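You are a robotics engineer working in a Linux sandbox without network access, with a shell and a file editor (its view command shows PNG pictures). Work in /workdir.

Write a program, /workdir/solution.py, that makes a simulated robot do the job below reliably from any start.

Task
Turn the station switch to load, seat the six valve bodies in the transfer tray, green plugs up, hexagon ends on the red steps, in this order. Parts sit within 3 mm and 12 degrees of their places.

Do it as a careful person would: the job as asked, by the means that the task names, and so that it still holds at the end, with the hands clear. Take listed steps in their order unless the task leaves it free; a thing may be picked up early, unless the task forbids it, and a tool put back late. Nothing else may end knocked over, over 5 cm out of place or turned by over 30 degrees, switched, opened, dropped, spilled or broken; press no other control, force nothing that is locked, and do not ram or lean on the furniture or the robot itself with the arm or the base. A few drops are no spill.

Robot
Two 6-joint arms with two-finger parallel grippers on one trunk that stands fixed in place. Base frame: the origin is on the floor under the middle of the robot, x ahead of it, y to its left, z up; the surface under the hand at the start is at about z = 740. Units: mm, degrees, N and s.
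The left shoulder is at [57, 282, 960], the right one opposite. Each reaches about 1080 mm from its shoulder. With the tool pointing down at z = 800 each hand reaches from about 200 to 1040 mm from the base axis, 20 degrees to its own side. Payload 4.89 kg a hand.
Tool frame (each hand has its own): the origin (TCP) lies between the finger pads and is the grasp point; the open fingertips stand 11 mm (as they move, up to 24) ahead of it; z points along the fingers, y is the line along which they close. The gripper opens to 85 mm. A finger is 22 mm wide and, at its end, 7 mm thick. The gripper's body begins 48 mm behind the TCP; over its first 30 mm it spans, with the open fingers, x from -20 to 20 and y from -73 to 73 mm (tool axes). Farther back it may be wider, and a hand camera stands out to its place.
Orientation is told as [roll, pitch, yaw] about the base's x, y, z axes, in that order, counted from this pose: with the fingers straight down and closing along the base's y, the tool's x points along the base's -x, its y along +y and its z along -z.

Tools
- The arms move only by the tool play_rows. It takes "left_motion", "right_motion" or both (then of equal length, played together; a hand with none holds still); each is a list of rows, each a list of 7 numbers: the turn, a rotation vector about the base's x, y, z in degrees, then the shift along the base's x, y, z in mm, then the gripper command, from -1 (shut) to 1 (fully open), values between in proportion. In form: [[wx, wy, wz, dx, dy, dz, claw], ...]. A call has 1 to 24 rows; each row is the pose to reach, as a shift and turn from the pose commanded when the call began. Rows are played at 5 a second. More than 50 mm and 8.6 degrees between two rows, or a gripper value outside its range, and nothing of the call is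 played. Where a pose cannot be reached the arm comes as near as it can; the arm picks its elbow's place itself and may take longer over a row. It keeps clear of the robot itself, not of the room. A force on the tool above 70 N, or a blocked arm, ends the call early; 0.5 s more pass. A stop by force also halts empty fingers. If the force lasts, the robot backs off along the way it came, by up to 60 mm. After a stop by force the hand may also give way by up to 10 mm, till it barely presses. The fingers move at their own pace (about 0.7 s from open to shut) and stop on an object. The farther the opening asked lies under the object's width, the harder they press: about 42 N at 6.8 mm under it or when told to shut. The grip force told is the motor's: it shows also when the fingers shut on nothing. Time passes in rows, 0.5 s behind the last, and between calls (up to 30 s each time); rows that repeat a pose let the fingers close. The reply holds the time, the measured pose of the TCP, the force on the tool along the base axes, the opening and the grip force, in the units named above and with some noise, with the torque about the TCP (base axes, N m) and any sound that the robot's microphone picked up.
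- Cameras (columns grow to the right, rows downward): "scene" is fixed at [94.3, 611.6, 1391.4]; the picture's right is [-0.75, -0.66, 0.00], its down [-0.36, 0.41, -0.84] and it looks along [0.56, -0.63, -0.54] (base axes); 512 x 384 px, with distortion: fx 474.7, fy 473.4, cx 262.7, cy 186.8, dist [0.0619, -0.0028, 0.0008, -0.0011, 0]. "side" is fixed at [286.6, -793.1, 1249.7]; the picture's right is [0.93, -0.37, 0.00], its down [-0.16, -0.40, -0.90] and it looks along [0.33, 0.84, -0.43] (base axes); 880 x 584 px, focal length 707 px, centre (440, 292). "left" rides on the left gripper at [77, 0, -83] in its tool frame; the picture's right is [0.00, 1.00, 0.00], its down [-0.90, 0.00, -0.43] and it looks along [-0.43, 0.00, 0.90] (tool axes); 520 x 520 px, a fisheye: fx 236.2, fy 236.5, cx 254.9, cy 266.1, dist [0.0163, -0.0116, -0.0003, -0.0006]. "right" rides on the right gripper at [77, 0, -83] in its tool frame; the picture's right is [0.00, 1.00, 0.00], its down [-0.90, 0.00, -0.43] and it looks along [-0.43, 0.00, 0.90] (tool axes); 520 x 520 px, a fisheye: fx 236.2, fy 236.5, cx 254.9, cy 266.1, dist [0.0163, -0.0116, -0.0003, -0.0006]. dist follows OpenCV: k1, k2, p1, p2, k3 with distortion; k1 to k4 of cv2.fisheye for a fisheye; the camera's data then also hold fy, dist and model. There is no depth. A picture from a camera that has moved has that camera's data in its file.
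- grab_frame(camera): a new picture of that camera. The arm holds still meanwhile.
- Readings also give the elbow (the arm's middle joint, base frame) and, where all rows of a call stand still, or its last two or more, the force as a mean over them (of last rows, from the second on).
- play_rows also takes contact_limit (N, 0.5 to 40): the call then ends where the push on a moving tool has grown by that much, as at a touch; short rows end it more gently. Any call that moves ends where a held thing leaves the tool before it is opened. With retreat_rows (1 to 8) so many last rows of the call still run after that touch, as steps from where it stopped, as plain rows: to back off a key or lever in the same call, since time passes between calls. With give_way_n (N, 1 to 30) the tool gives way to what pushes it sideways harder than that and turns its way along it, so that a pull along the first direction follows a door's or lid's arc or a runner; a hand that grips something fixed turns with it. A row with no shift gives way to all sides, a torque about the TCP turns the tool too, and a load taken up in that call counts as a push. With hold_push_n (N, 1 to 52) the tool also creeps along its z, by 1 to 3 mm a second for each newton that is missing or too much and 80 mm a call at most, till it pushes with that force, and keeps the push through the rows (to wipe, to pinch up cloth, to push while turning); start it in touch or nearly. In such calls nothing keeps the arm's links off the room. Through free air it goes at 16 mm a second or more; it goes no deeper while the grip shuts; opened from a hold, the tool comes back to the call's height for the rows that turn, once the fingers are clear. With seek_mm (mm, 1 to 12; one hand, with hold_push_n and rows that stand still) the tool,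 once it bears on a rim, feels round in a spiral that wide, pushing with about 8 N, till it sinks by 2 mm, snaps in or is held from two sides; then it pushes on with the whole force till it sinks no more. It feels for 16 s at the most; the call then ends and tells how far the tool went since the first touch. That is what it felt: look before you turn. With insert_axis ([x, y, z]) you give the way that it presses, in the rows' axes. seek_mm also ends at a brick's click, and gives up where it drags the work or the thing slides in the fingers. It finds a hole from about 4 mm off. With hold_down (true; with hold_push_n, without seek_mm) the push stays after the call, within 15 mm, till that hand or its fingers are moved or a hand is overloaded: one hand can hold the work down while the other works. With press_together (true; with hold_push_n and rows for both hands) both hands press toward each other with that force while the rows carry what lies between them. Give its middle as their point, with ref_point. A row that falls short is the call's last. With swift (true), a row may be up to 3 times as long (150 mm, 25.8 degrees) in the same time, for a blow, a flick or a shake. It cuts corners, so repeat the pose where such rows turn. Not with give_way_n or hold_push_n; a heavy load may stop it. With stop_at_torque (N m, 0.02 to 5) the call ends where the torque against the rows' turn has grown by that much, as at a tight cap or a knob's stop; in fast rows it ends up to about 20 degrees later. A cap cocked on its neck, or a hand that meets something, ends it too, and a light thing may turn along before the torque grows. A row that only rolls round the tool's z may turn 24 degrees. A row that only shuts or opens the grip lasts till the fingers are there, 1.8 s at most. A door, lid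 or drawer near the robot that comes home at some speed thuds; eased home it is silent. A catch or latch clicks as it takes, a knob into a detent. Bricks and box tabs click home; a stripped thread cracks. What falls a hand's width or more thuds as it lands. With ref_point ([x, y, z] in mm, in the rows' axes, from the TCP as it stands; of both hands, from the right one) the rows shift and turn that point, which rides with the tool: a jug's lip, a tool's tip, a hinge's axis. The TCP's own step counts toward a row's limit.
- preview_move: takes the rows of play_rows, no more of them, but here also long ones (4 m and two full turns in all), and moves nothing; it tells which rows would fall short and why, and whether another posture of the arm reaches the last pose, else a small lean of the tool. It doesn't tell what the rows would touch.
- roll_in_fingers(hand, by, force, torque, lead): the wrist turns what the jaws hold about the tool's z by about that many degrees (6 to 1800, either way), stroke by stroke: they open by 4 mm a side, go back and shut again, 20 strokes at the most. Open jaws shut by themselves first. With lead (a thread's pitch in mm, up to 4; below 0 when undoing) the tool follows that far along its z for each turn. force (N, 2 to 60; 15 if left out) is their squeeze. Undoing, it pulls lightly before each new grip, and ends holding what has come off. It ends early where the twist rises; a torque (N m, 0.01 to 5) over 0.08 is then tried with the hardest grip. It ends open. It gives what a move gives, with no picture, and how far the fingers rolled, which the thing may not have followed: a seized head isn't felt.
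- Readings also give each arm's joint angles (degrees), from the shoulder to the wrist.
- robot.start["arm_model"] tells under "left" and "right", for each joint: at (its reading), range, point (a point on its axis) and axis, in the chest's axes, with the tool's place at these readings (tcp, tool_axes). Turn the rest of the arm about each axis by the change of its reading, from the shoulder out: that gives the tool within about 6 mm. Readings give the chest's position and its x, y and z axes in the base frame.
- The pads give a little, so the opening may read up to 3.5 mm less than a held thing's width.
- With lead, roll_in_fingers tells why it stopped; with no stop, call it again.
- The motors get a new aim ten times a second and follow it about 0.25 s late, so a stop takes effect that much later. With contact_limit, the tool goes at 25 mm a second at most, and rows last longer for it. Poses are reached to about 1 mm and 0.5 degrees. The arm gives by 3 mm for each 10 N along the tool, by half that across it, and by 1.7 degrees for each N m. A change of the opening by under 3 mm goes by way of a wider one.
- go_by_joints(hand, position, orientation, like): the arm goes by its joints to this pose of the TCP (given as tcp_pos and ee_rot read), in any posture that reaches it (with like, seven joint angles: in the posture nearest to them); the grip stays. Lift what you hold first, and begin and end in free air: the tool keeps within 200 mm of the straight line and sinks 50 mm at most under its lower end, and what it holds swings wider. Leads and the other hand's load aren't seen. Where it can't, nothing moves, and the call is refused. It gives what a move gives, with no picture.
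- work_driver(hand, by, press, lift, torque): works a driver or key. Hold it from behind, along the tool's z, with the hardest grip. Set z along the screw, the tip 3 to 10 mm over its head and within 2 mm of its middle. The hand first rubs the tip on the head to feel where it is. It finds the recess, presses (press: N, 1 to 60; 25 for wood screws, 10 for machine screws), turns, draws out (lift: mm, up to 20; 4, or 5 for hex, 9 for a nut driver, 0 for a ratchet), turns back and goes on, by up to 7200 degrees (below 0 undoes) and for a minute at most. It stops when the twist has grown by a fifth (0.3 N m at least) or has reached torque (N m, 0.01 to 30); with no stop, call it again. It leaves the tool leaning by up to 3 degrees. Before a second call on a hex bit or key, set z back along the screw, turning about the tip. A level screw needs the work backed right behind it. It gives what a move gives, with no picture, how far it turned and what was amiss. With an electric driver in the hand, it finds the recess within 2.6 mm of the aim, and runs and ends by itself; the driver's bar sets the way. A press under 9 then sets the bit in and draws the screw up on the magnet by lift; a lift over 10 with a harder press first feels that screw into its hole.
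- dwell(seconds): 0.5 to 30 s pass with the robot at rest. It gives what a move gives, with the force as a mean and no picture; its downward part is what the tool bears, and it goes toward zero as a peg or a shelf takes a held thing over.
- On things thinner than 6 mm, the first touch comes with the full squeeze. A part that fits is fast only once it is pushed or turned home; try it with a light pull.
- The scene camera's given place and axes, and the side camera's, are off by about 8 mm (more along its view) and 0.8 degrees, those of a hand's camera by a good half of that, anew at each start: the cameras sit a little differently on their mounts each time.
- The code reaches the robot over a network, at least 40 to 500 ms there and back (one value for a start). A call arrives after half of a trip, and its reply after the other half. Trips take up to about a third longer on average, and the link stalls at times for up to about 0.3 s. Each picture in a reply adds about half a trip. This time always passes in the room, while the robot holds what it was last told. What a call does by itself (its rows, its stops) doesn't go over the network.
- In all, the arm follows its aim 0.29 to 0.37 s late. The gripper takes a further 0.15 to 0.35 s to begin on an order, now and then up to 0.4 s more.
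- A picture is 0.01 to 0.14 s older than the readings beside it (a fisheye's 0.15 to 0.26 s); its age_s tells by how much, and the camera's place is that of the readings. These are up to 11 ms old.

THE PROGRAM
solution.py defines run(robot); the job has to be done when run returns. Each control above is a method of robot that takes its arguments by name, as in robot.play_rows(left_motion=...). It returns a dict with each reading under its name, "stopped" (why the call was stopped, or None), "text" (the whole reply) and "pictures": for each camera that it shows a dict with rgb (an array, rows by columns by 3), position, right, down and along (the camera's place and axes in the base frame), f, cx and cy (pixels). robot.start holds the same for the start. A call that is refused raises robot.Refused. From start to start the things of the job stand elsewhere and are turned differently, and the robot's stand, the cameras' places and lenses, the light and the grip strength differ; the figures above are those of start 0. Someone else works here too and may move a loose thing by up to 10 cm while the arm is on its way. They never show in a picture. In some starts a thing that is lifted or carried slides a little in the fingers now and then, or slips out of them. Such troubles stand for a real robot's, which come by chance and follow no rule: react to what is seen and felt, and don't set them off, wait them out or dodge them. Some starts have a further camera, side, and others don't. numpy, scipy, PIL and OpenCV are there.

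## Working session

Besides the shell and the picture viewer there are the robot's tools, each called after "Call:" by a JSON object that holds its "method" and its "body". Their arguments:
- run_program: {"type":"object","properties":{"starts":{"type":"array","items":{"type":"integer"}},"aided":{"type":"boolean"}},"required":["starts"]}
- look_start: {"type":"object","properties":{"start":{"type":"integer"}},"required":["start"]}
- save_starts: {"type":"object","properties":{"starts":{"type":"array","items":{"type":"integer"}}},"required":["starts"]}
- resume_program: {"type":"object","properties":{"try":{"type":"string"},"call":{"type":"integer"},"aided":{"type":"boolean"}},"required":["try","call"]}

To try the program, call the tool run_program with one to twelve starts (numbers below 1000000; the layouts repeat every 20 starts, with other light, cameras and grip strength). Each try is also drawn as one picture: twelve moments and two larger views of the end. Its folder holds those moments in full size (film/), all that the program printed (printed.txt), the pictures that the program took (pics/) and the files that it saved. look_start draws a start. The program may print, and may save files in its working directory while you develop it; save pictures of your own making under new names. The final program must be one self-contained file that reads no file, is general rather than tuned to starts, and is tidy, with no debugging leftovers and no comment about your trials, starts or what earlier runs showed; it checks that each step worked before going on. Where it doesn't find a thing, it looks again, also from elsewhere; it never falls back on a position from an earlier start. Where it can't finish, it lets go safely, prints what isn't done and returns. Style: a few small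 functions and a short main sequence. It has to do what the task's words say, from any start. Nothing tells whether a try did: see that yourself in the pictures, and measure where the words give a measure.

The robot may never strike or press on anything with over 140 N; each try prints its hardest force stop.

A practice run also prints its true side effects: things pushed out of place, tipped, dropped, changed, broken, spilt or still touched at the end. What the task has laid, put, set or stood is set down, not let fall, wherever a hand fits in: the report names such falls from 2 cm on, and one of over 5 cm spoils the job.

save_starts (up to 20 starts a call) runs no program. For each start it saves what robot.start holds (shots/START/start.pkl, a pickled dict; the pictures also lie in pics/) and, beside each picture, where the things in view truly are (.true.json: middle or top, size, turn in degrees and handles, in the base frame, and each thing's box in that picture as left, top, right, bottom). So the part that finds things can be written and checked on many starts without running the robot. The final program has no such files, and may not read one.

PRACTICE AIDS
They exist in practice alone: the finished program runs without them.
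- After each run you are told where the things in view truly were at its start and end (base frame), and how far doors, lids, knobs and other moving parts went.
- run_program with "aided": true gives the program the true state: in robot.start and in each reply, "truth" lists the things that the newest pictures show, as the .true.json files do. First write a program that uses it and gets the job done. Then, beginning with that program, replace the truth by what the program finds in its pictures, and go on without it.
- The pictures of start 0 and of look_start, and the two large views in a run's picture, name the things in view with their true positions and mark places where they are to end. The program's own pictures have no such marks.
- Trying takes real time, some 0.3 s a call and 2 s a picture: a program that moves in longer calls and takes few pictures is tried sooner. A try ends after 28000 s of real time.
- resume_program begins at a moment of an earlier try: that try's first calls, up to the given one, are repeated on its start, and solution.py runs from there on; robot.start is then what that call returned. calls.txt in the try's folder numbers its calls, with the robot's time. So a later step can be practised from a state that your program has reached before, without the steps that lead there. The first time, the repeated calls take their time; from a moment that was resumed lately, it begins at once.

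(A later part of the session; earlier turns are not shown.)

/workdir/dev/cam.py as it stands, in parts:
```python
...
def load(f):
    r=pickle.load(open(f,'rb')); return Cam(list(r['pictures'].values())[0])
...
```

```bash
cd /workdir && ls -la . src dev && cat src/a_shapes.py
```

```text
.:
total 16212
drwxr-xr-x  8 agent agent    4096 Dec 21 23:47 .
drwxr-xr-x 22 root  root     4096 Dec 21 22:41 ..
drwxr-xr-x  2 agent agent    4096 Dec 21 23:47 dev
-rw-r--r--  1 agent agent 1604171 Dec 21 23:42 m.png
-rw-r--r--  1 agent agent 1266101 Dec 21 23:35 m2.png
-rw-r--r--  1 agent agent 2697215 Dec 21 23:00 m_scene0.png
-rw-r--r--  1 agent agent 2675147 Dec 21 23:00 m_scene1.png
-rw-r--r--  1 agent agent 2381326 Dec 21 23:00 m_side0.png
-rw-r--r--  1 agent agent 2386148 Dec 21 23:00 m_side1.png
drwxr-xr-x  2 agent agent    4096 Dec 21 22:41 pics
drwxr-xr-x  6 agent agent    4096 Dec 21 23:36 runs
drwxr-xr-x 22 agent agent    4096 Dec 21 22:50 shots
-rw-r--r--  1 agent agent    4804 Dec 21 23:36 solution.py
drwxr-xr-x  2 agent agent    4096 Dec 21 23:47 src
drwxr-xr-x  3 agent agent    4096 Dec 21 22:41 start0
-rw-r--r--  1 agent agent     693 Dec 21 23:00 summ.py
-rw-r--r--  1 agent agent 1633425 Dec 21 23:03 z1.png
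-rw-r--r--  1 agent agent 1893026 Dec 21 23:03 z2.png

dev:
total 52
drwxr-xr-x 2 agent agent 4096 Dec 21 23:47 .
drwxr-xr-x 8 agent agent 4096 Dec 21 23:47 ..
-rw-r--r-- 1 agent agent 2684 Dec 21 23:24 base.py
-rw-r--r-- 1 agent agent 3034 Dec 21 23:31 cam.py
-rw-r--r-- 1 agent agent  272 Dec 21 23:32 corr.npy
-rw-r--r-- 1 agent agent 1057 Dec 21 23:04 e1.py
-rw-r--r-- 1 agent agent 2051 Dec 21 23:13 e2.py
-rw-r--r-- 1 agent agent 2941 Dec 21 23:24 e3.py
-rw-r--r-- 1 agent agent 2120 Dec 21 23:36 e4.py
-rw-r--r-- 1 agent agent 1829 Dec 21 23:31 fit_tray.py
-rw-r--r-- 1 agent agent 3371 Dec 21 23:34 fit_valve.py
-rw-r--r-- 1 agent agent 1533 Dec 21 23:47 off.py
-rw-r--r-- 1 agent agent 1305 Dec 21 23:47 t1.py

src:
total 28
drwxr-xr-x 2 agent agent  4096 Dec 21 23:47 .
drwxr-xr-x 8 agent agent  4096 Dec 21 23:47 ..
-rw-r--r-- 1 agent agent  6066 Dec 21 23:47 a_shapes.py
-rw-r--r-- 1 agent agent 11561 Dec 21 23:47 b_vision.py
"""Turn the station switch to LOAD, then seat the six valve bodies in the transfer tray.

Everything is found with the hand cameras, by fitting the outlines of known shapes to colour edges.
Poses are 4 x 4 matrices; units are mm, degrees and N.
"""
import itertools
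from collections import namedtuple

import cv2
import numpy as np
from scipy.spatial import ConvexHull
from scipy.spatial.transform import Rotation

inv = np.linalg.inv
norm = np.linalg.norm


class Trouble(Exception):
    """A step did not work out."""


# ---------------------------------------------------------------- poses

def shift(x=0.0, y=0.0, z=0.0):
    pose = np.eye(4)
    pose[:3, 3] = x, y, z
    return pose


def turn(x=0.0, y=0.0, z=0.0):
    pose = np.eye(4)
    pose[:3, :3] = cv2.Rodrigues(np.radians([x, y, z]))[0]
    return pose


def nudged(pose, step):
    """The pose shifted by step[:3] and turned about its own origin by step[3:], along the outer axes."""
    moved = turn(*step[3:]) @ pose
    moved[:3, 3] = pose[:3, 3] + step[:3]
    return moved


def step_between(start, end):
    spin = Rotation.from_matrix(end[:3, :3] @ start[:3, :3].T).as_rotvec(degrees=True)
    return np.r_[end[:3, 3] - start[:3, 3], spin]


def alike(a, b, mm, degrees):
    step = step_between(a, b)
    return norm(step[:3]) < mm and norm(step[3:]) < degrees


def placed(pose, points):
    return points @ pose[:3, :3].T + pose[:3, 3]


def unit(vectors):
    return vectors / (norm(vectors, axis=-1, keepdims=True) + 1e-12)


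def lean(tool):
    """Angle between the fingers and straight down."""
    return np.degrees(np.arccos(np.clip(-tool[..., 2, 2], -1, 1)))


# ---------------------------------------------------------------- shapes, each a set of convex parts

def box(xs, ys, zs):
    return np.array(list(itertools.product(xs, ys, zs)), float)


def rings(*profile, corners=16):
    """Points on circles about the x axis, from (x, radius) pairs."""
    angles = np.arange(corners) * 2 * np.pi / corners
    return np.array([(x, r * np.cos(a), r * np.sin(a)) for x, r in profile for a in angles])


def post(x, y, *profile):
    """Like rings, about an upright axis through (x, y)."""
    return rings(*profile, corners=12)[:, [1, 2, 0]] + [x, y, 0]


def slab(half_width, *corners):
    """A polygon of (y, z) corners drawn out along x, as points along its rim."""
    rim = [np.linspace(a, b, 1 + int(norm(np.subtract(a, b)) / 9), endpoint=False)
           for a, b in zip(corners, corners[1:] + corners[:1])]
    return np.array([(x, y, z) for y, z in np.vstack(rim) for x in (-half_width, 0, half_width)])


TABLE = 740.0
DOWN = turn(y=180)

# Valve: origin in the middle of the bore, x from the hexagon to the round end, z towards the plug.
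PLUG = post(6.1, 0, (34.3, 8.3), (37.1, 8.3), (37.9, 7.5))
STEM = post(6.1, 0, (10, 8.4), (34.3, 8.4))
BARREL = rings((-13.8, 14), (-10.8, 17.8), (-3.2, 20.3), (26.6, 20.6), corners=20)
HEXAGON = np.vstack([rings((-26.6, 17.5)), rings((-25.1, 20.7), (-13.8, 20.7), corners=6)])
VALVE = {"brass": [HEXAGON, BARREL, STEM, PLUG], "green": [PLUG]}
VALVE_BULK = [rings((-27, 21.5), (0, 21.5), (27, 21.5), corners=12), post(6.1, 0, (20, 9), (38, 9))]
UPRIGHT = shift(z=21)
AT_REST = [UPRIGHT, UPRIGHT @ turn(x=112), UPRIGHT @ turn(x=-112), shift(z=27) @ turn(y=90), shift(z=27) @ turn(y=-90)]

# Tray: origin on the table. A seat is the pose of a valve in its pocket, hexagon outwards on the red step.
SEATS = [turn(z=row) @ shift(x, -36.6, 31) @ turn(z=90) for row in (0, 180) for x in (-75.8, 0, 75.8)]
TRAY = {"red": [placed(seat, box((-27.8, -12.9), (-21.8, 21.8), (-21, -19.5))) for seat in SEATS]}
TRAY_OPENINGS = [placed(seat, box((-27.8, 27.8), (-21.8, 21.8), [-12.3])) for seat in SEATS]
TRAY_MARKS = {**TRAY, "green": [placed(seat, PLUG) for seat in SEATS]}
TRAY_BULK = [box((-122, 122), (-80, 80), (0, 10)), box((-118, 118), (-70, 70), (0, 19))]

# Switch box: origin on the table under the knob. On its face x runs down the slope and z into the box.
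FACE = shift(z=56) @ turn(y=-32) @ DOWN
RUN_LAMP, LOAD_LAMP = (placed(FACE, post(0, y, (0, 7.2), (-2, 7.2))) for y in (58, -58))
STRIPE = placed(FACE, box((-125, 40), (83.5, 90), [0]))
BOX_AT_RUN = {"green": [RUN_LAMP], "red": [STRIPE]}
BOX_AT_LOAD = {"brass": [LOAD_LAMP], "red": [STRIPE]}
BOX_BULK = [np.vstack([placed(FACE, box((-132, 47), (-93, 93), [0])), box((-40, 112), (-93, 93), [0])])]
KNOB_BULK = [placed(FACE, post(0, 0, (0, 24), (-25, 24)))]
RUN_ANGLE, LOAD_ANGLE = -40, 40

# Instruction board: origin in the middle of its lower edge. On its sheet x runs upwards and y to the left.
SHEET = turn(y=-63)
BOARD_DOTS = ([(up, -right) for up in (48, 88) for right in (53, 100, 147)]
              + [(100, 144), (88, 100), (77, 55), (113, 85), (103, 41)])
BOARD = {"green": [placed(SHEET, post(x, y, (0, 5))) for x, y in BOARD_DOTS],
         "brass": [placed(SHEET, box((up - 17, up + 17), (-right - 13, 13 - right), [0]))
                   for up in (43, 93) for right in (53, 100, 147)]}
BOARD_PRINT = [placed(SHEET, box((18, 300), (-212, 212), [0]))]
BOARD_BULK = [np.vstack([placed(SHEET, box((0, 300), (-212, 212), [0])), box([195], (-212, 212), [0])])]

# Hand, in the tool's frame.
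HAND_BODY = [slab(20, (-20, -47), (20, -47), (40, -80), (-40, -80)),
             slab(38, (-38, -95), (38, -95), (38, -190), (-38, -190)),
             box((-56, -32), (-18, 0, 18), (-80, -100, -120)),
             np.array([(x, y, z) for x, z in ((66, -88), (78, -83), (90, -78), (100, -100), (77, -112), (55, -112))
                       for y in (-14, 0, 14)], float)]


def fingertip(opening):
    """How far the fingertips stand ahead of the grasp point."""
    return np.interp(opening, [9, 42, 62.5, 85], [24, 22.2, 18.4, 11])


def fingers(opening):
    y, z = opening / 2, fingertip(opening)
    pad = slab(11, (y, z), (y + 7.5, z), (y + 13, z - 7), (y + 13, z - 38), (y, z - 38))
    links = slab(15, (y, z - 38), (y + 13, z - 38), (y + 32, z - 43), (72, -76), (60, -86), (8, -70))
    return [part * [1, side, 1] for part in (pad, links) for side in (1, -1)]
```

```bash
cd /workdir && cat src/b_vision.py && cat dev/off.py dev/t1.py dev/base.py
```

```text
# ---------------------------------------------------------------- pictures

ON_TABLE = np.array([30, 30, 0, 0, 0, 30.0])  # how far a fit may move a pose: x, y, z and the turns about them
ANYHOW = np.array([30, 30, 8, 15, 15, 30.0])
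IN_GRIP = np.array([8, 0.5, 4, 4, 20, 3.0])

Found = namedtuple("Found", "score pose")


def colour_edges(strength, floor):
    """Where a colour is, and the points of its outline to a fraction of a pixel."""
    level = strength - np.maximum(0.5 * cv2.dilate(strength, np.ones((5, 5), np.uint8)), floor)
    points = []
    for a, b, (du, dv) in ((level[:, :-1], level[:, 1:], (1, 0)), (level[:-1], level[1:], (0, 1))):
        v, u = np.nonzero((a > 0) != (b > 0))
        part = a[v, u] / (a[v, u] - b[v, u])
        points.append(np.c_[u + part * du, v + part * dv])
    return level > 0, np.vstack(points)


def without_holes(mask, largest):
    _, labels, stats, _ = cv2.connectedComponentsWithStats((~mask).astype(np.uint8), connectivity=4)
    return mask | (stats[labels, cv2.CC_STAT_AREA] < largest)


def outline_gap(rays, parts):
    """The angle by which each ray misses the nearest convex part, negative inside; in the camera's frame."""
    gaps = []
    for points in parts:
        ahead = unit(points.sum(0))
        mirror = unit(ahead + [0, 0, 1])
        flat = (points - 2 * np.outer(points @ mirror, mirror))[:, :2] / (points @ ahead)[:, None]
        order = cv2.convexHull(flat.astype(np.float32), returnPoints=False)[:, 0]
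        gaps.append((rays @ unit(np.cross(points[np.roll(order, -1)], points[order])).T).max(1))
    return np.min(gaps, 0)


class View:
    """One picture of a hand's fisheye camera, taken apart into colours."""

    def __init__(self, hand, picture):
        self.hand, self.lens, self.tool = hand, picture, hand.pose
        self.rays = self.rays_at(np.dstack(np.indices(picture["rgb"].shape[:2])[::-1]))
        red, green, blue = cv2.split(cv2.GaussianBlur(picture["rgb"].astype(np.float32), (0, 0), 0.6))
        self.hidden = self.covered(self.tool, fingers(hand.opening) + HAND_BODY[:1], 3) | (self.rays[..., 2] < 0.49)
        self.masks, self.edges = {}, {}
        for colour, strength, floor in (("brass", green - blue, 6 + 0.12 * green),
                                        ("green", np.minimum(green - red, 2.5 * (green - blue)), 14 + 0.2 * green),
                                        ("red", red + blue - 2 * green, 25)):
            mask, points = colour_edges(strength, floor)
            self.masks[colour] = without_holes(mask, 300)
            spots = tuple(np.round(points).astype(int).T[::-1])
            inner = cv2.erode(self.masks[colour].astype(np.uint8), np.ones((3, 3))) > 0
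            self.edges[colour] = self.rays_at(points[~(self.hidden | inner)[spots]])

    @property
    def camera(self):
        return self.tool @ self.hand.mount

    def bend(self, angle):
        return 1 + sum(k * angle ** (2 * n + 2) for n, k in enumerate(self.lens["dist"]))

    def rays_at(self, pixels):
        flat = (pixels - np.array([self.lens["cx"], self.lens["cy"]])) / [self.lens["f"], self.lens["fy"]]
        angle = bent = np.minimum(norm(flat, axis=-1, keepdims=True), 1.3)
        for _ in range(3):
            angle = bent / self.bend(angle)
        return np.concatenate([unit(flat) * np.sin(angle), np.cos(angle)], -1)

    def shows(self, colour, points):
        """Whether the picture has this colour at these points of the room."""
        ray = unit(placed(inv(self.camera), points))
        angle = np.minimum(np.arccos(ray[..., 2:]), 1.3)
        flat = unit(ray[..., :2]) * angle * self.bend(angle)
        pixels = np.round(flat * [self.lens["f"], self.lens["fy"]] + [self.lens["cx"], self.lens["cy"]]).astype(int)
        u, v = np.moveaxis(np.clip(pixels, 0, np.array(self.hidden.shape[::-1]) - 1), -1, 0)
        return self.masks[colour][v, u]

    def gap(self, rays, pose, parts):
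        """Pixels from these rays to the outline of the parts at this pose."""
        local = inv(self.camera) @ pose
        return self.lens["f"] * outline_gap(rays, [placed(local, part) for part in parts])

    def covered(self, pose, parts, margin):
        return self.gap(self.rays.reshape(-1, 3), pose, parts).reshape(self.rays.shape[:2]) < margin

    def hit(self, rays, height):
        """Where rays come down to this height."""
        camera = self.camera
        rays = rays @ camera[:3, :3].T
        return camera[:3, 3] + rays * ((height - camera[2, 3]) / np.minimum(rays[..., 2], -0.05))[..., None]

    def around(self, rays, point, radius):
        """Which rays pass within this radius of a point."""
        local = placed(inv(self.camera), point)
        return rays @ local > np.sqrt(max(local @ local - radius ** 2, 0))

    def blobs(self, colour):
        _, _, stats, centres = cv2.connectedComponentsWithStats(self.masks[colour].astype(np.uint8))
        return self.rays_at(centres[1:][stats[1:, cv2.CC_STAT_AREA] >= 5])


# ---------------------------------------------------------------- fitting shapes to pictures

def solve(misses, slack, reach):
    """The step, of about the size of slack, that brings most misses to zero; far misses count less and less."""
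    free = np.nonzero(slack)[0]
    step = np.zeros(len(slack))
    for scale in np.geomspace(reach, 0.9, 9):
        miss = misses(step)
        slopes = np.array([(misses(step + 0.05 * probe) - miss) / 0.05 for probe in np.eye(len(slack))[free]])
        weighted = slopes / (1 + (miss / scale) ** 2) ** 2
        stiffness = slack[free] ** -2.0
        step[free] -= np.linalg.solve(weighted @ slopes.T + np.diag(stiffness), weighted @ miss + stiffness * step[free])
    return step


def matcher(shape, views, pose, reach):
    """A function that tells, for any pose of the shape, how far the edges near this pose miss its outline."""
    def gap(view, rays, at, colour):
        miss = view.gap(rays, at, shape[colour])
        return np.maximum(miss, view.gap(rays, at, TRAY_OPENINGS)) if shape is TRAY else miss

    near = [(view, view.edges[colour][abs(gap(view, view.edges[colour], pose, colour)) < 2.5 * reach], colour)
            for view in views for colour in shape]
    return lambda at: np.concatenate([gap(view, rays, at, colour) for view, rays, colour in near])


def fit(shape, views, pose, slack=ON_TABLE, reach=5):
    misses = matcher(shape, views, pose, reach)
    return nudged(pose, solve(lambda step: misses(nudged(pose, step)), slack, reach))


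def anchored(view, rays, anchor, attitude, yaws):
    """Poses on the table, one for each ray and yaw, that put a point of the shape on the ray."""
    turned = np.array([shift(z=TABLE) @ turn(z=yaw) @ attitude for yaw in yaws])
    points = turned[:, :3, :3] @ anchor + turned[:, :3, 3]
    poses = np.tile(turned, (len(rays), 1, 1, 1))
    poses[..., :3, 3] += view.hit(rays, points[0, 2])[:, None] - points
    return poses.reshape(-1, 4, 4)


def overlap(view, shape, poses, shrink=0.6):
    """For each pose, how many of the shape's parts lie on their colour."""
    total = np.zeros(len(poses))
    for colour, parts in shape.items():
        for part in parts:
            points = part.mean(0) + shrink * (part - part.mean(0))[::1 + len(part) // 16]
            total += view.shows(colour, points @ poses[:, :3, :3].transpose(0, 2, 1) + poses[:, None, :3, 3]).mean(1)
    return total


def within_reach(points):
    return (abs(points[..., 0] - 750) < 500) & (abs(points[..., 1]) < 700)


def locate(view, shape, yaws, least):
    """The pose of a thing on the table of which at least so many coloured parts show, or None."""
    poses = np.vstack([anchored(view, view.blobs(colour), part.mean(0), np.eye(4), yaws)
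                       for colour in shape.keys() & {"red", "green"} for part in shape[colour][:6]]
                      + [anchored(view, view.blobs("brass"), LOAD_LAMP.mean(0), np.eye(4), yaws)] * (shape is BOX_AT_LOAD))
    poses = poses[within_reach(poses[:, :3, 3])]
    if not len(poses):
        return None
    pose = fit(TRAY if shape is TRAY_MARKS else shape, [view], poses[overlap(view, shape, poses).argmax()], reach=3)
    return pose if overlap(view, shape, pose[None])[0] >= least else None


def likeness(view, pose):
    """How well a valve at this pose explains the picture: about 1 if it does, under 0.6 if it hardly does."""
    near = view.around(view.rays, pose[:3, 3], 48) & ~view.hidden
    rays, brass, green = view.rays[near], view.masks["brass"][near], view.masks["green"][near]
    gap = view.gap(rays, pose, VALVE["brass"])
    plug = view.gap(rays, pose, [PLUG]) < 0
    if (view.camera[:3, 3] - pose[:3, 3]) @ pose[:3, 2] < 0:
        plug &= view.gap(rays, pose, [HEXAGON, BARREL, STEM]) > 0
    inside, rim = gap < 0, abs(gap) < 2
    whole = np.pi * (26 * view.lens["f"] / norm(pose[:3, 3] - view.camera[:3, 3])) ** 2
    if inside.sum() < 0.4 * whole:
        return 0.0
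    wrong_plug = (plug != green)[gap < 2].sum() / max(plug.sum(), 0.05 * whole)
    return brass[inside].mean() - (brass != inside)[rim].mean() - 0.25 * min(wrong_plug, 2)


def best_valve(views, guesses, slack):
    reach = 1200 / norm(guesses[0][:3, 3] - views[0].camera[:3, 3])
    poses = [fit(VALVE, views, guess, slack, reach) for guess in guesses]
    return max((Found(np.mean([likeness(view, pose) for view in views]), pose) for pose in poses), key=lambda f: f.score)


def valve_guesses(view, ray, attitude):
    """The two likeliest poses, facing apart, of a valve in this attitude whose barrel lies on the ray."""
    yaws = range(0, 360, 15)
    plugs = view.blobs("green")
    plugs = plugs[view.around(plugs, view.hit(ray, TABLE + attitude[2, 3]), 50)]
    poses = np.vstack([anchored(view, ray[None], np.array([5.0, 0, 2]), attitude, yaws),
                       anchored(view, plugs, PLUG.mean(0), attitude, yaws)])
    barrel_there = view.gap(ray[None], np.eye(4), [BARREL]) if False else 0
    scores = overlap(view, {"brass": [HEXAGON, BARREL, BARREL, STEM]}, poses, 0.95) + 0.5 * overlap(view, {"green": [PLUG]}, poses)
    scores -= 0.1 * np.maximum(norm(view.hit(ray, TABLE + attitude[2, 3]) - poses[:, :3, 3], axis=1) - 16, 0)
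    first = poses[scores.argmax()]
    apart = (poses[:, :3, :3] * first[:3, :3]).sum((1, 2)) < 2.01
    return [first, poses[apart][scores[apart].argmax()]]


def valve_at(view, ray):
    """The valve whose barrel lies on this ray: upright if that fits well, else in whichever way fits best."""
    best = best_valve([view], valve_guesses(view, ray, UPRIGHT), ON_TABLE)
    if best.score < 0.8:
        guesses = [guess for attitude in AT_REST[1:] for guess in valve_guesses(view, ray, attitude)]
        best = max(best, best_valve([view], guesses, ON_TABLE), key=lambda f: f.score)
    return best


def find_valves(view, blanked):
    """All valves in the picture outside the blanked pixels, thickest patch of brass first."""
    spots = view.hit(view.rays, TABLE + 21)
    mm_per_pixel = norm(spots - view.camera[:3, 3], axis=-1) / view.lens["f"]
    brass = view.masks["brass"] & within_reach(spots) & ~blanked
    found = []
    for _ in range(12):
        thickness = cv2.distanceTransform(brass.astype(np.uint8), cv2.DIST_L2, 5) * mm_per_pixel
        peak = np.unravel_index(thickness.argmax(), thickness.shape)
        if thickness[peak] < 10:
            break
        found.append(valve_at(view, view.rays[peak]))
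        brass &= ~view.around(view.rays, spots[peak], 22)
        brass[brass] = view.gap(view.rays[brass], found[-1].pose, VALVE["brass"]) > 1
    return found


import pickle,json,glob,time,sys,numpy as np,cv2
ns={}
import os
exec(compile(''.join(open(f).read() for f in sorted(glob.glob('/workdir/src/*.py'))),'sol','exec'),globals())
np.set_printoptions(precision=2,suppress=True,linewidth=170)
NOM=np.eye(4); NOM[:3,:3]=Rotation.from_matrix(np.array([[0,1,0],[-.9028,0,-.4301],[-.4301,0,.9028]]).T).as_matrix(); NOM[:3,3]=77,0,-83
class Stub: pass
def camT(P):
    T=np.eye(4); T[:3,:3]=Rotation.from_matrix(np.array([P['right'],P['down'],P['along']]).T).as_matrix(); T[:3,3]=P['position']; return T
def mkview(P,corr=np.zeros(6),opening=85):
    h=Stub(); h.pose=camT(P)@inv(NOM); h.mount=NOM@shift(*corr[:3])@turn(*corr[3:]); h.opening=opening
    return View(h,P)
def yaw(T): return np.degrees(np.arctan2(T[1,0],T[0,0]))
def wrap(a,p=360): return (a+p/2)%p-p/2
def things(s):
    th={}
    for f in glob.glob(f'/workdir/shots/{s}/pics/*.true.json'):
        for t in json.load(open(f))['things']: th[(t['name'],tuple(t['centre']))]=t
    return list(th.values())
def draw(view,items,k=1):
    im=view.lens['rgb'].copy(); im[view.hidden]=im[view.hidden]//2+np.array([0,0,70],np.uint8)
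    im=cv2.resize(im,None,fx=k,fy=k,interpolation=cv2.INTER_CUBIC)
    rays=view.rays_at((np.dstack(np.indices(im.shape[:2])[::-1])+.5)/k-.5).reshape(-1,3)
    for pose,parts,col in items:
        sel=np.nonzero(view.around(rays,pose[:3,3],max(norm(np.vstack(parts),axis=1))+5))[0]
        for p in parts:
            g=view.gap(rays[sel],pose,[p]); im.reshape(-1,3)[sel[abs(g)<.45/k]]=col
    return im
exec(open('dev/off.py').read())
for s in range(20):
    st=pickle.load(open(f'shots/{s}/start.pkl','rb')); th=things(s)
    for c in('right','left'):
        t0=time.time(); v=mkview(st['pictures'][c]); t1=time.time()
        T=locate(v,TRAY_MARKS,range(0,180,5),3); B=locate(v,BOX_AT_RUN,range(-30,31,3),1.4); L=locate(v,BOARD,range(-30,31,3),9); t2=time.time()
        tt=[t for t in th if 'tray' in t['name']][0]; sw=[t for t in th if 'switch' in t['name']][0]
        o=f'{s} {c[0]} '
        o+='tray '+('--' if T is None else f"{T[:2,3]-tt['centre'][:2]} {wrap(yaw(T)-tt['yaw'],180):.1f}")
        o+=' box '+('--' if B is None else f"{B[:2,3]-sw['pivot'][:2]} {yaw(B):.1f}")
        o+=' board '+('--' if L is None else f"{L[:2,3].round()} {yaw(L):.1f} {overlap(v,BOARD,L[None])[0]:.1f}")
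        if c=='right':
            bl=np.zeros_like(v.hidden) if L is None else v.covered(L,BOARD_PRINT,2)
            F=find_valves(v,bl); V=[t for t in th if 'valve' in t['name']]
            o+=' |'
            for f in F:
                t=min(V,key=lambda t:norm(f.pose[:2,3]-t['centre'][:2]))
                o+=f" {f.score:.2f}:{norm(f.pose[:2,3]-t['centre'][:2]):.0f}/{wrap(yaw(f.pose)-t['yaw']):.0f}"+('' if f.pose[2,2]>.9 else 'T')
        print(o,f'({t1-t0:.1f} {t2-t1:.1f} {time.time()-t2:.1f})')
import pickle, time
import numpy as np
from scipy.spatial.transform import Rotation as Rot
DOWN=np.diag([-1.,1,-1])
def toolR(rpy): return Rot.from_euler('xyz',rpy,degrees=True).as_matrix()@DOWN
class Arm:
    def __init__(s,robot,h):
        s.r=robot; s.h=h; s.last=robot.start
        s.p=np.array(robot.start[h+'_tcp_pos'],float); s.R=toolR(robot.start[h+'_ee_rot']); s.g=1.0
    def go(s,p,rpy=None,g=None,step=45,**kw):
        R=s.R if rpy is None else (toolR(rpy) if np.ndim(rpy)==1 else rpy)
        p=np.array(p,float)
        if g is not None: s.g=g
        while True:
            w=Rot.from_matrix(R@s.R.T).as_rotvec(degrees=True); d=p-s.p
            n=int(max(1,np.ceil(np.linalg.norm(w)/8),np.ceil(np.linalg.norm(d)/step)))
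            m=min(n,24)
            rows=[[*(w*i/n),*(d*i/n),s.g] for i in range(1,m+1)]
            s.last=s.r.play_rows(**{s.h+'_motion':[[float(x) for x in r] for r in rows]},**kw)
            s.p=s.p+d*m/n; s.R=Rot.from_rotvec(w*m/n,degrees=True).as_matrix()@s.R
            if m==n or s.last['stopped']: break
        L=s.last
        print('go',s.h,p.round(1),'->',L[s.h+'_tcp_pos'],L[s.h+'_ee_rot'],'w',L[s.h+'_width'],L[s.h+'_grip_force'],'F',L[s.h+'_ft_force'],'t',L['time'],L['stopped'],list(L.get('pictures',{})))
        return L
N=[0]
def snap(robot,cam,tag=''):
    r=robot.grab_frame(camera=cam)
    pickle.dump(r,open(f'snap{N[0]:03d}.pkl','wb')); print('snap',N[0],cam,tag); N[0]+=1
    return r
def Rz(a): return Rot.from_euler('z',a,degrees=True).as_matrix()
def settle(A,p,R,n=3,tol=0.3):
    R=toolR(R) if np.ndim(R)==1 else R
    A.go(p,R)
    for i in range(n):
        e=np.array(p)-A.last[A.h+'_tcp_pos']; E=R@toolR(A.last[A.h+'_ee_rot']).T
        if np.linalg.norm(e)<tol: break
        A.go(A.p+e,E@A.R)
def grip(A,g): 
    A.g=g; A.last=A.r.play_rows(**{A.h+'_motion':[[0,0,0,0,0,0,g]]}); L=A.last
    print('grip',g,L[A.h+'_tcp_pos'],L[A.h+'_ee_rot'],'w',L[A.h+'_width'],L[A.h+'_grip_force'],'F',L[A.h+'_ft_force'],L[A.h+'_torque'],'t',L['time'],L['stopped'])
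def tr(r,name): return [{k:v for k,v in t.items() if k in('centre','yaw','tilt','now','foot_top_z','size')} for t in r['truth'] if name in t['name']]
def look(A,tag=''):
    A.last=A.r.dwell(seconds=0.5)
    r=A.r.grab_frame(camera=A.h); r['tcp']=A.last[A.h+'_tcp_pos']; r['rot']=A.last[A.h+'_ee_rot']; r['tag']=tag
    pickle.dump(r,open(f'snap{N[0]:03d}.pkl','wb')); print('snap',N[0],A.h,tag); N[0]+=1
    return r
def Ry(a): return Rot.from_euler('y',a,degrees=True).as_matrix()
def Rx(a): return Rot.from_euler('x',a,degrees=True).as_matrix()
def near(r,p):
    return min(tr(r,'valve'),key=lambda t:np.linalg.norm(np.array(t['centre'][:2])-p[:2]))
```

View /workdir/start0/pics/000_side.png

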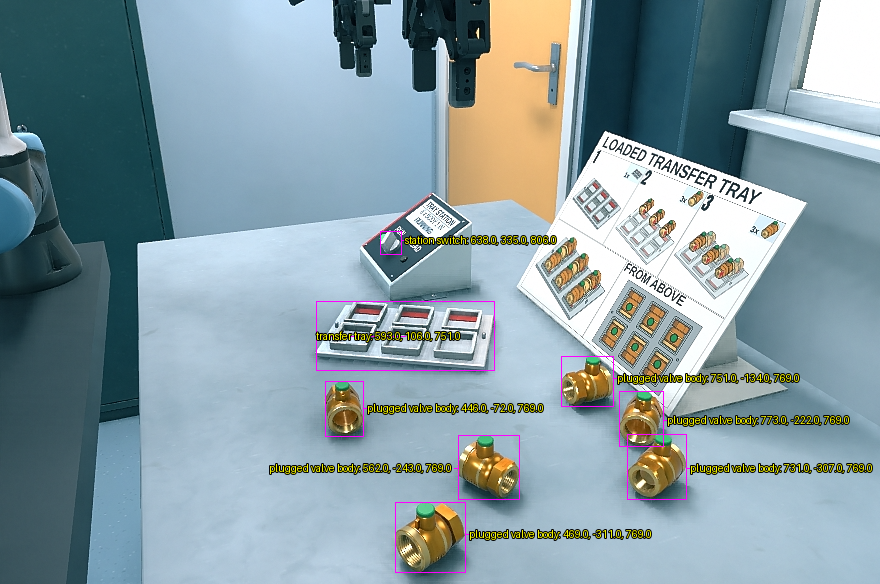

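View /workdir/start0/pics/000_right.png

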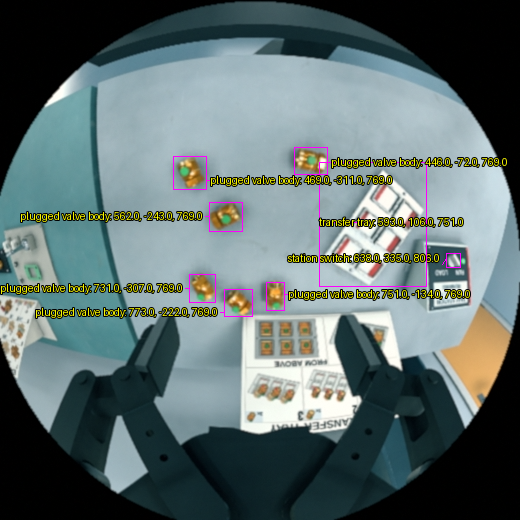

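```bash
cd /workdir && cat dev/e3.py dev/e4.py dev/e2.py; python3 - <<'E'
import pickle,json
st=pickle.load(open('shots/0/start.pkl','rb'))
print(st.keys())
print(json.dumps(st['arm_model'],indent=0).replace('\n',''))
print({k:v for k,v in st['pictures']['right'].items() if k!='rgb'})
print(open('shots/0/pics/000_side.true.json').read().replace('\n','').replace('  ',''))
E
```

```text
def run(robot):
    R=Arm(robot,'right'); L=Arm(robot,'left')
    T=np.array([699,21,0.]); K=np.array([794,235,796.])
    R.go([450,-520,1100])
    for p,rpy in (([650,250,1060],[0,0,0]),([760,50,1060],[0,0,0]),([800,60,950],[0,-30,0])):
        L.go(p,rpy); look(L,'over')
    ax=np.array([0.53,0,-0.848]); R0=toolR([0,-32,0])
    L.go([700,235,980],[0,0,0])
    for d,a in ((150,0),(100,-40),(100,40),(80,0)):
        L.go(K-ax*d,R0@Rz(a)); look(L,'panel')
    L.go([620,120,950],[0,0,0])
    for p,rpy in (([0,0,900],[0,0,0]),([0,0,880],[0,0,80]),([0,0,880],[0,0,-100]),([-40,0,880],[0,-25,0])):
        L.go(T+p,rpy); look(L,'tray')
    L.go([450,520,1100],[0,0,0])
    for p,rpy in (([620,-350,1060],[0,0,0]),([760,-120,1060],[0,0,0]),([840,-120,950],[0,-30,0])):
        R.go(p,rpy); look(R,'over')
    R.go([680,0,950],[0,0,0])
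    for p,rpy in (([0,0,900],[0,0,0]),([0,0,880],[0,0,90]),([0,0,880],[0,0,180]),([0,0,880],[0,0,90]),([0,0,850],[0,0,-10]),([0,0,880],[0,0,-90]),([-40,0,880],[0,-25,0]),([40,0,880],[0,20,0]),([0,40,880],[-20,0,0])):
        R.go(T+p,rpy); look(R,'tray')
    V=np.array([702,-178,0.]); yaw=-18
    R.go(V+[0,0,900],[0,0,0])
    for a,z,tl in ((0,820,0),(60,820,0),(120,820,0),(180,820,0),(90,830,-30),(0,830,-30),(-60,820,0),(-120,820,0),(-90,830,30),(0,830,30)):
        Rt=Rz(yaw+a)@Ry(tl)@DOWN
        R.go(V+[0,0,765]-Rt[:,2]*(z-765),Rt); look(R,'valve')
    # side grip with roll tilt
    c=V+Rz(yaw)[:,0]*8+[0,0,761]
    for name,Rt,cc in (('roll',Rz(yaw)@Rx(17)@DOWN,c),('end',Rz(yaw+90)@Ry(-25)@DOWN,V+[0,0,761]),('pitch',Rz(yaw)@Ry(-25)@DOWN,c)):
        R.go(cc-Rt[:,2]*90,Rt,g=0.8); settle(R,cc-Rt[:,2]*12,Rt,n=1); grip(R,-1); r=look(R,name); print(name,near(r,V))
        R.go(R.p+[0,0,40]); r=look(R,name); print(name,near(r,V))
        R.go(R.p-[0,0,39]); grip(R,0.8); R.go(cc-Rt[:,2]*90); r=look(R,name); print(name,near(r,V))
    # drops
    for v,yaw,to in (([702,-178],-18,[560,-150]),([717,-339],-116,[560,-330]),([800,-457],-151,[600,-480]),([863,-196],80,[740,-300])):
        c=np.array([*v,0])+Rz(yaw)[:,0]*8; y=(yaw+90)%180-90
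        R.go(c+[0,0,880],[0,0,y],g=0.6); settle(R,c+[0,0,775],[0,0,y],n=1); grip(R,-1); R.go(R.p+[0,0,90])
        d=np.array([*to,0])-R.p*[1,1,0]
        r=robot.play_rows(right_motion=[[0,0,0,*(d*i/8),-1 if i<4 else 0.4] for i in range(1,9)]); R.p=R.p+d; R.g=0.4
        print([l for l in r['text'].split('\n') if 'heard' in l or 'stop' in l])
        R.p=np.array(r['right_tcp_pos']); robot.dwell(seconds=2)
        r=look(R,'drop'); print('drop',near(r,np.array(to)))
    R.go([650,-300,950],[0,0,0],g=1); r=look(R,'dropped'); print(tr(r,'valve'))
    # push the tray
    d=Rz(149)[:,1]
    R.go(T+d*100+[0,0,880],[0,0,149-180],g=-1); R.go(T+d*100+[0,0,768])
    r=robot.play_rows(right_motion=[[0,0,0,*(-d*3*i),-1] for i in range(1,10)],contact_limit=15); print(r['right_tcp_pos'],r['right_ft_force'],r['stopped'])
    r=look(R); print(tr(r,'tray'))
def sync(A,r): A.p=np.array(r[A.h+'_tcp_pos']); A.R=toolR(r[A.h+'_ee_rot'])
def touch(A,d,lim=4):
    n=int(np.ceil(np.linalg.norm(d)/4)); r=A.r.play_rows(**{A.h+'_motion':[[0,0,0,*(np.array(d)*i/n),A.g] for i in range(1,n+1)]},contact_limit=lim)
    print('touch',r[A.h+'_tcp_pos'],r[A.h+'_width'],r[A.h+'_ft_force'],bool(r['stopped'])); 
    if r['stopped']: sync(A,r)
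    else: A.p=A.p+d
def run(robot):
    R=Arm(robot,'right'); L=Arm(robot,'left')
    L.go([450,520,1100])
    c=np.array([286.6,-793.1,1249.7]); al=np.array([0.3326,0.8415,-0.4258]); dn=np.array([-0.1565,-0.396,-0.9048]); rt=np.array([.93,-.3676,0])
    p=c+al*520+dn*70
    Ra=np.stack([np.cross(al,dn),al,dn],1); U,_,V=np.linalg.svd(Ra); Ra=U@V
    for Rt,g in ((Ra,1),(Ra@Rz(90),1),(Ra@Rz(90),0.45),(Ra@Rz(90),0.0)):
        R.go(p,Rt,g=g); r=robot.dwell(seconds=1); print('POSE',r['right_tcp_pos'],r['right_ee_rot'],r['right_width']); snap(robot,'side')
    R.go([560,-100,900],[0,0,0])
    for g in (1,0.45,0,-0.8):
        R.go([560,-100,785],g=g); touch(R,[0,0,-40]); R.go([560,-100,790])
    R.go([560,-100,900],g=0.6)
    def grab(V,Rrel,dx,back,name,dz=761):
        r=look(R); t=near(r,V); yaw=t['yaw']; print(name,'before',t)
        cc=np.array([*t['centre'][:2],dz])+Rz(yaw)[:,0]*dx; Rt=Rz(yaw)@Rrel@DOWN
        R.go(cc-Rt[:,2]*back+[0,0,90],Rt,g=0.8); settle(R,cc-Rt[:,2]*back+[0,0,40],Rt,n=1); touch(R,[0,0,-40]); grip(R,-1); r=look(R,name); print(name,near(r,V))
        R.go(R.p+[0,0,40]); r=look(R,name); print(name,near(r,V))
        return yaw,cc
    def put(V,name):
        touch(R,[0,0,-60]); r=look(R,name); print(name,'touch',near(r,V)); grip(R,0.8); R.go(R.p+[0,0,90]); robot.dwell(seconds=3); r=look(R,name); print(name,'left',near(r,V))
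    V=np.array([562,-243])
    R.go([562,-243,900],[0,0,90])
    grab(V,Rx(17),8,12,'roll'); put(V,'roll')
    grab(V,Rz(-90)@Ry(-25),0,15,'end'); put(V,'end')
    for a in (4,8,12,17,24):
        yaw,cc=grab(V,np.eye(3),8,14,f'stab{a}')
        Q=Rz(yaw)@Rx(a)@Rz(-yaw); ctr=cc+[0,0,40]; R.go(ctr+Q@(R.p-ctr),Q@R.R); put(V,f'stab{a}')
        if near(look(R),V)['tilt']>30: break
def run(robot):
    R=Arm(robot,'right'); L=Arm(robot,'left')
    ax=np.array([0.53,0,-0.848]); pv=np.array([644,335,796.])
    R0=toolR([0,-32,0])
    L.go(pv-ax*100,R0@Rz(-40),g=0)
    settle(L,pv-ax*60,R0@Rz(-40)); snap(robot,'left')
    settle(L,pv-ax*35,R0@Rz(-40)); snap(robot,'left')
    grip(L,-0.9); snap(robot,'left')
    for a in (-30,-20,-10,0,10,20,30,38,42):
        r=L.go(L.p,L.R@Rz(a-(-40 if a==-30 else prev))); prev=a
        print(a,r['left_torque'],[l for l in r['text'].split('\n') if 'sound' in l or 'hear' in l or 'click' in l],tr(r,'switch'))
    grip(L,0)
    L.go(pv-ax*100,R0); r=snap(robot,'left'); print(tr(r,'switch'))
    L.go([500,450,1100],[0,0,0])
    T=np.array([593,106,0]); 
    for (v,yaw,px,py,flip) in (([562,-243],117,0,-38,0),([446,-72],-99,-78,-38,180),([469,-311],-158,78,-38,180)):
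        d=Rz(yaw)[:,0]; c=np.array([*v,0])+d*8
        R.go(c+[0,0,880],[0,0,yaw+flip],g=0.6)
        settle(R,c+[0,0,820],[0,0,yaw+flip]); snap(robot,'right')
        settle(R,c+[0,0,777],[0,0,yaw+flip]); snap(robot,'right')
        grip(R,-1); r=snap(robot,'right'); print(tr(r,'valve'))
        R.go(R.p+[0,0,90]); r=snap(robot,'right'); print(tr(r,'valve'))
        print(robot.dwell(seconds=1)['right_ft_force'])
        ty=60; c=T+Rz(-30)@[px,py,0]+Rz(ty)[:,0]*8
        tyaw=ty+flip-(360 if ty+flip>180 else 0)
        R.go(R.p,[0,0,0])
        R.go(c+[0,0,870],[0,0,tyaw])
        settle(R,c+[0,0,812],[0,0,tyaw]); r=snap(robot,'right'); snap(robot,'side'); print(tr(r,'valve'))
        p=R.p.copy()
        rows=[[0,0,0,0,0,-4*i,-1] for i in range(1,10)]
        r=robot.play_rows(right_motion=rows,contact_limit=8); print(r['text'])
        r=snap(robot,'right'); print(tr(r,'valve'))
        R.last=robot.dwell(seconds=0.5); print(R.last['right_tcp_pos'],R.last['right_ft_force'])
        R.p=np.array(R.last['right_tcp_pos']); R.R=toolR(R.last['right_ee_rot'])
        grip(R,0.3)
        R.go(R.p+[0,0,70]); r=snap(robot,'right'); print(tr(r,'valve'))
        R.go(R.p+[0,0,30],[0,0,0])
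    snap(robot,'side')
dict_keys(['stopped', 'text', 'time', 'left_tcp_pos', 'left_ee_rot', 'left_ft_force', 'left_torque', 'left_width', 'left_grip_force', 'left_joint angles', 'left_elbow', 'right_tcp_pos', 'right_ee_rot', 'right_ft_force', 'right_torque', 'right_width', 'right_grip_force', 'right_joint angles', 'right_elbow', 'chest position', 'chest axes', 'pictures', 'arm_model'])
{"left": {"at": [1.19,3.25,0.0,90.06,93.33,89.98,1.21],"range": [[-170.0,170.0],[-95.0,112.0],[0.0,0.0],[2.0,164.0],[-66.0,273.0],[-170.0,170.0],[-175.0,175.0]],"point": [[60.0,420.0,0.0],[57.1,282.0,0.0],[57.1,282.0,0.0],[84.0,412.5,424.3],[475.2,404.3,401.6],[472.6,277.4,401.6],[572.6,275.2,301.7]],"axis": [[0.0,0.0,-1.0],[0.0208,0.9998,0.0],[0.0,0.0,0.0],[0.0208,0.9998,0.0],[-0.0208,-0.9998,0.0],[0.9998,-0.0208,0.0003],[-0.0003,0.0003,1.0]],"slides": [false,false,false,false,false,false,false],"tcp": [572.6,275.2,159.6],"tool_axes": [[-1.0,-0.0002,-0.0003],[-0.0002,1.0,-0.0003],[0.0003,-0.0003,-1.0]]},"right": {"at": [12.22,2.51,0.0,85.75,88.25,89.98,12.22],"range": [[-170.0,170.0],[-95.0,112.0],[0.0,0.0],[2.0,164.0],[-66.0,273.0],[-170.0,170.0],[-175.0,175.0]],"point": [[60.0,-420.0,0.0],[30.8,-285.1,0.0],[30.8,-285.1,0.0],[76.7,-409.2,424.6],[459.7,-326.2,436.5],[432.8,-202.1,436.5],[530.5,-180.9,336.4]],"axis": [[0.0,0.0,1.0],[-0.2117,0.9773,0.0],[0.0,0.0,0.0],[-0.2117,0.9773,0.0],[0.2117,-0.9773,0.0],[-0.9773,-0.2117,0.0002],[-0.0003,0.0004,-1.0]],"slides": [false,false,false,false,false,false,false],"tcp": [530.5,-180.9,194.4],"tool_axes": [[-1.0,-0.0001,0.0003],[-0.0001,1.0,0.0004],[-0.0003,0.0004,-1.0]]}}
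{'position': array([ 454.4, -181.2, 1237.6]), 'right': array([0.0013, 1.    , 0.0015]), 'down': array([ 0.9028, -0.0018,  0.43  ]), 'along': array([ 4.300e-01,  8.000e-04, -9.028e-01]), 'f': 236.2, 'cx': 254.9, 'cy': 266.1, 'fy': 236.5, 'dist': array([ 0.0163, -0.0116, -0.0003, -0.0006]), 'model': 'fisheye', 'age_s': 0.233}
{"time_s": 0.0, "things": [{"name": "station switch", "centre": [638.0, 335.0, 806.0], "handles": [[633.0, 335.0, 813.0]], "moves": "turns", "axis": [0.53, 0.0, -0.85], "pivot": [644.0, 335.0, 796.0], "now": -40.0, "shut_open": [-40.0, 40.0], "box": [380, 231, 401, 254]}, {"name": "transfer tray", "centre": [593.0, 106.0, 751.0], "size": [244.0, 160.0, 22.0], "yaw": -30.0, "tilt": 0, "foot_top_z": [740.0, 762.0], "box": [316, 301, 494, 370]}, {"name": "plugged valve body", "centre": [773.0, -222.0, 769.0], "size": [54.0, 43.0, 59.0], "yaw": -136.0, "tilt": 0, "foot_top_z": [740.0, 799.0], "box": [619, 391, 663, 446]}, {"name": "plugged valve body", "centre": [751.0, -134.0, 769.0], "size": [54.0, 43.0, 59.0], "yaw": 3.0, "tilt": 0, "foot_top_z": [740.0, 799.0], "box": [561, 356, 613, 406]}, {"name": "plugged valve body", "centre": [469.0, -311.0, 769.0], "size": [54.0, 43.0, 59.0], "yaw": -158.0, "tilt": 0, "foot_top_z": [740.0, 799.0], "box": [395, 502, 465, 572]}, {"name": "plugged valve body", "centre": [731.0, -307.0, 769.0], "size": [54.0, 43.0, 59.0], "yaw": 25.0, "tilt": 0, "foot_top_z": [740.0, 799.0], "box": [627, 434, 686, 499]}, {"name": "plugged valve body", "centre": [562.0, -243.0, 769.0], "size": [54.0, 43.0, 59.0], "yaw": 117.0, "tilt": 0, "foot_top_z": [740.0, 799.0], "box": [458, 435, 519, 499]}, {"name": "plugged valve body", "centre": [446.0, -72.0, 769.0], "size": [54.0, 43.0, 59.0], "yaw": -99.0, "tilt": 0, "foot_top_z": [740.0,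 799.0], "box": [325, 381, 363, 436]}]}
```

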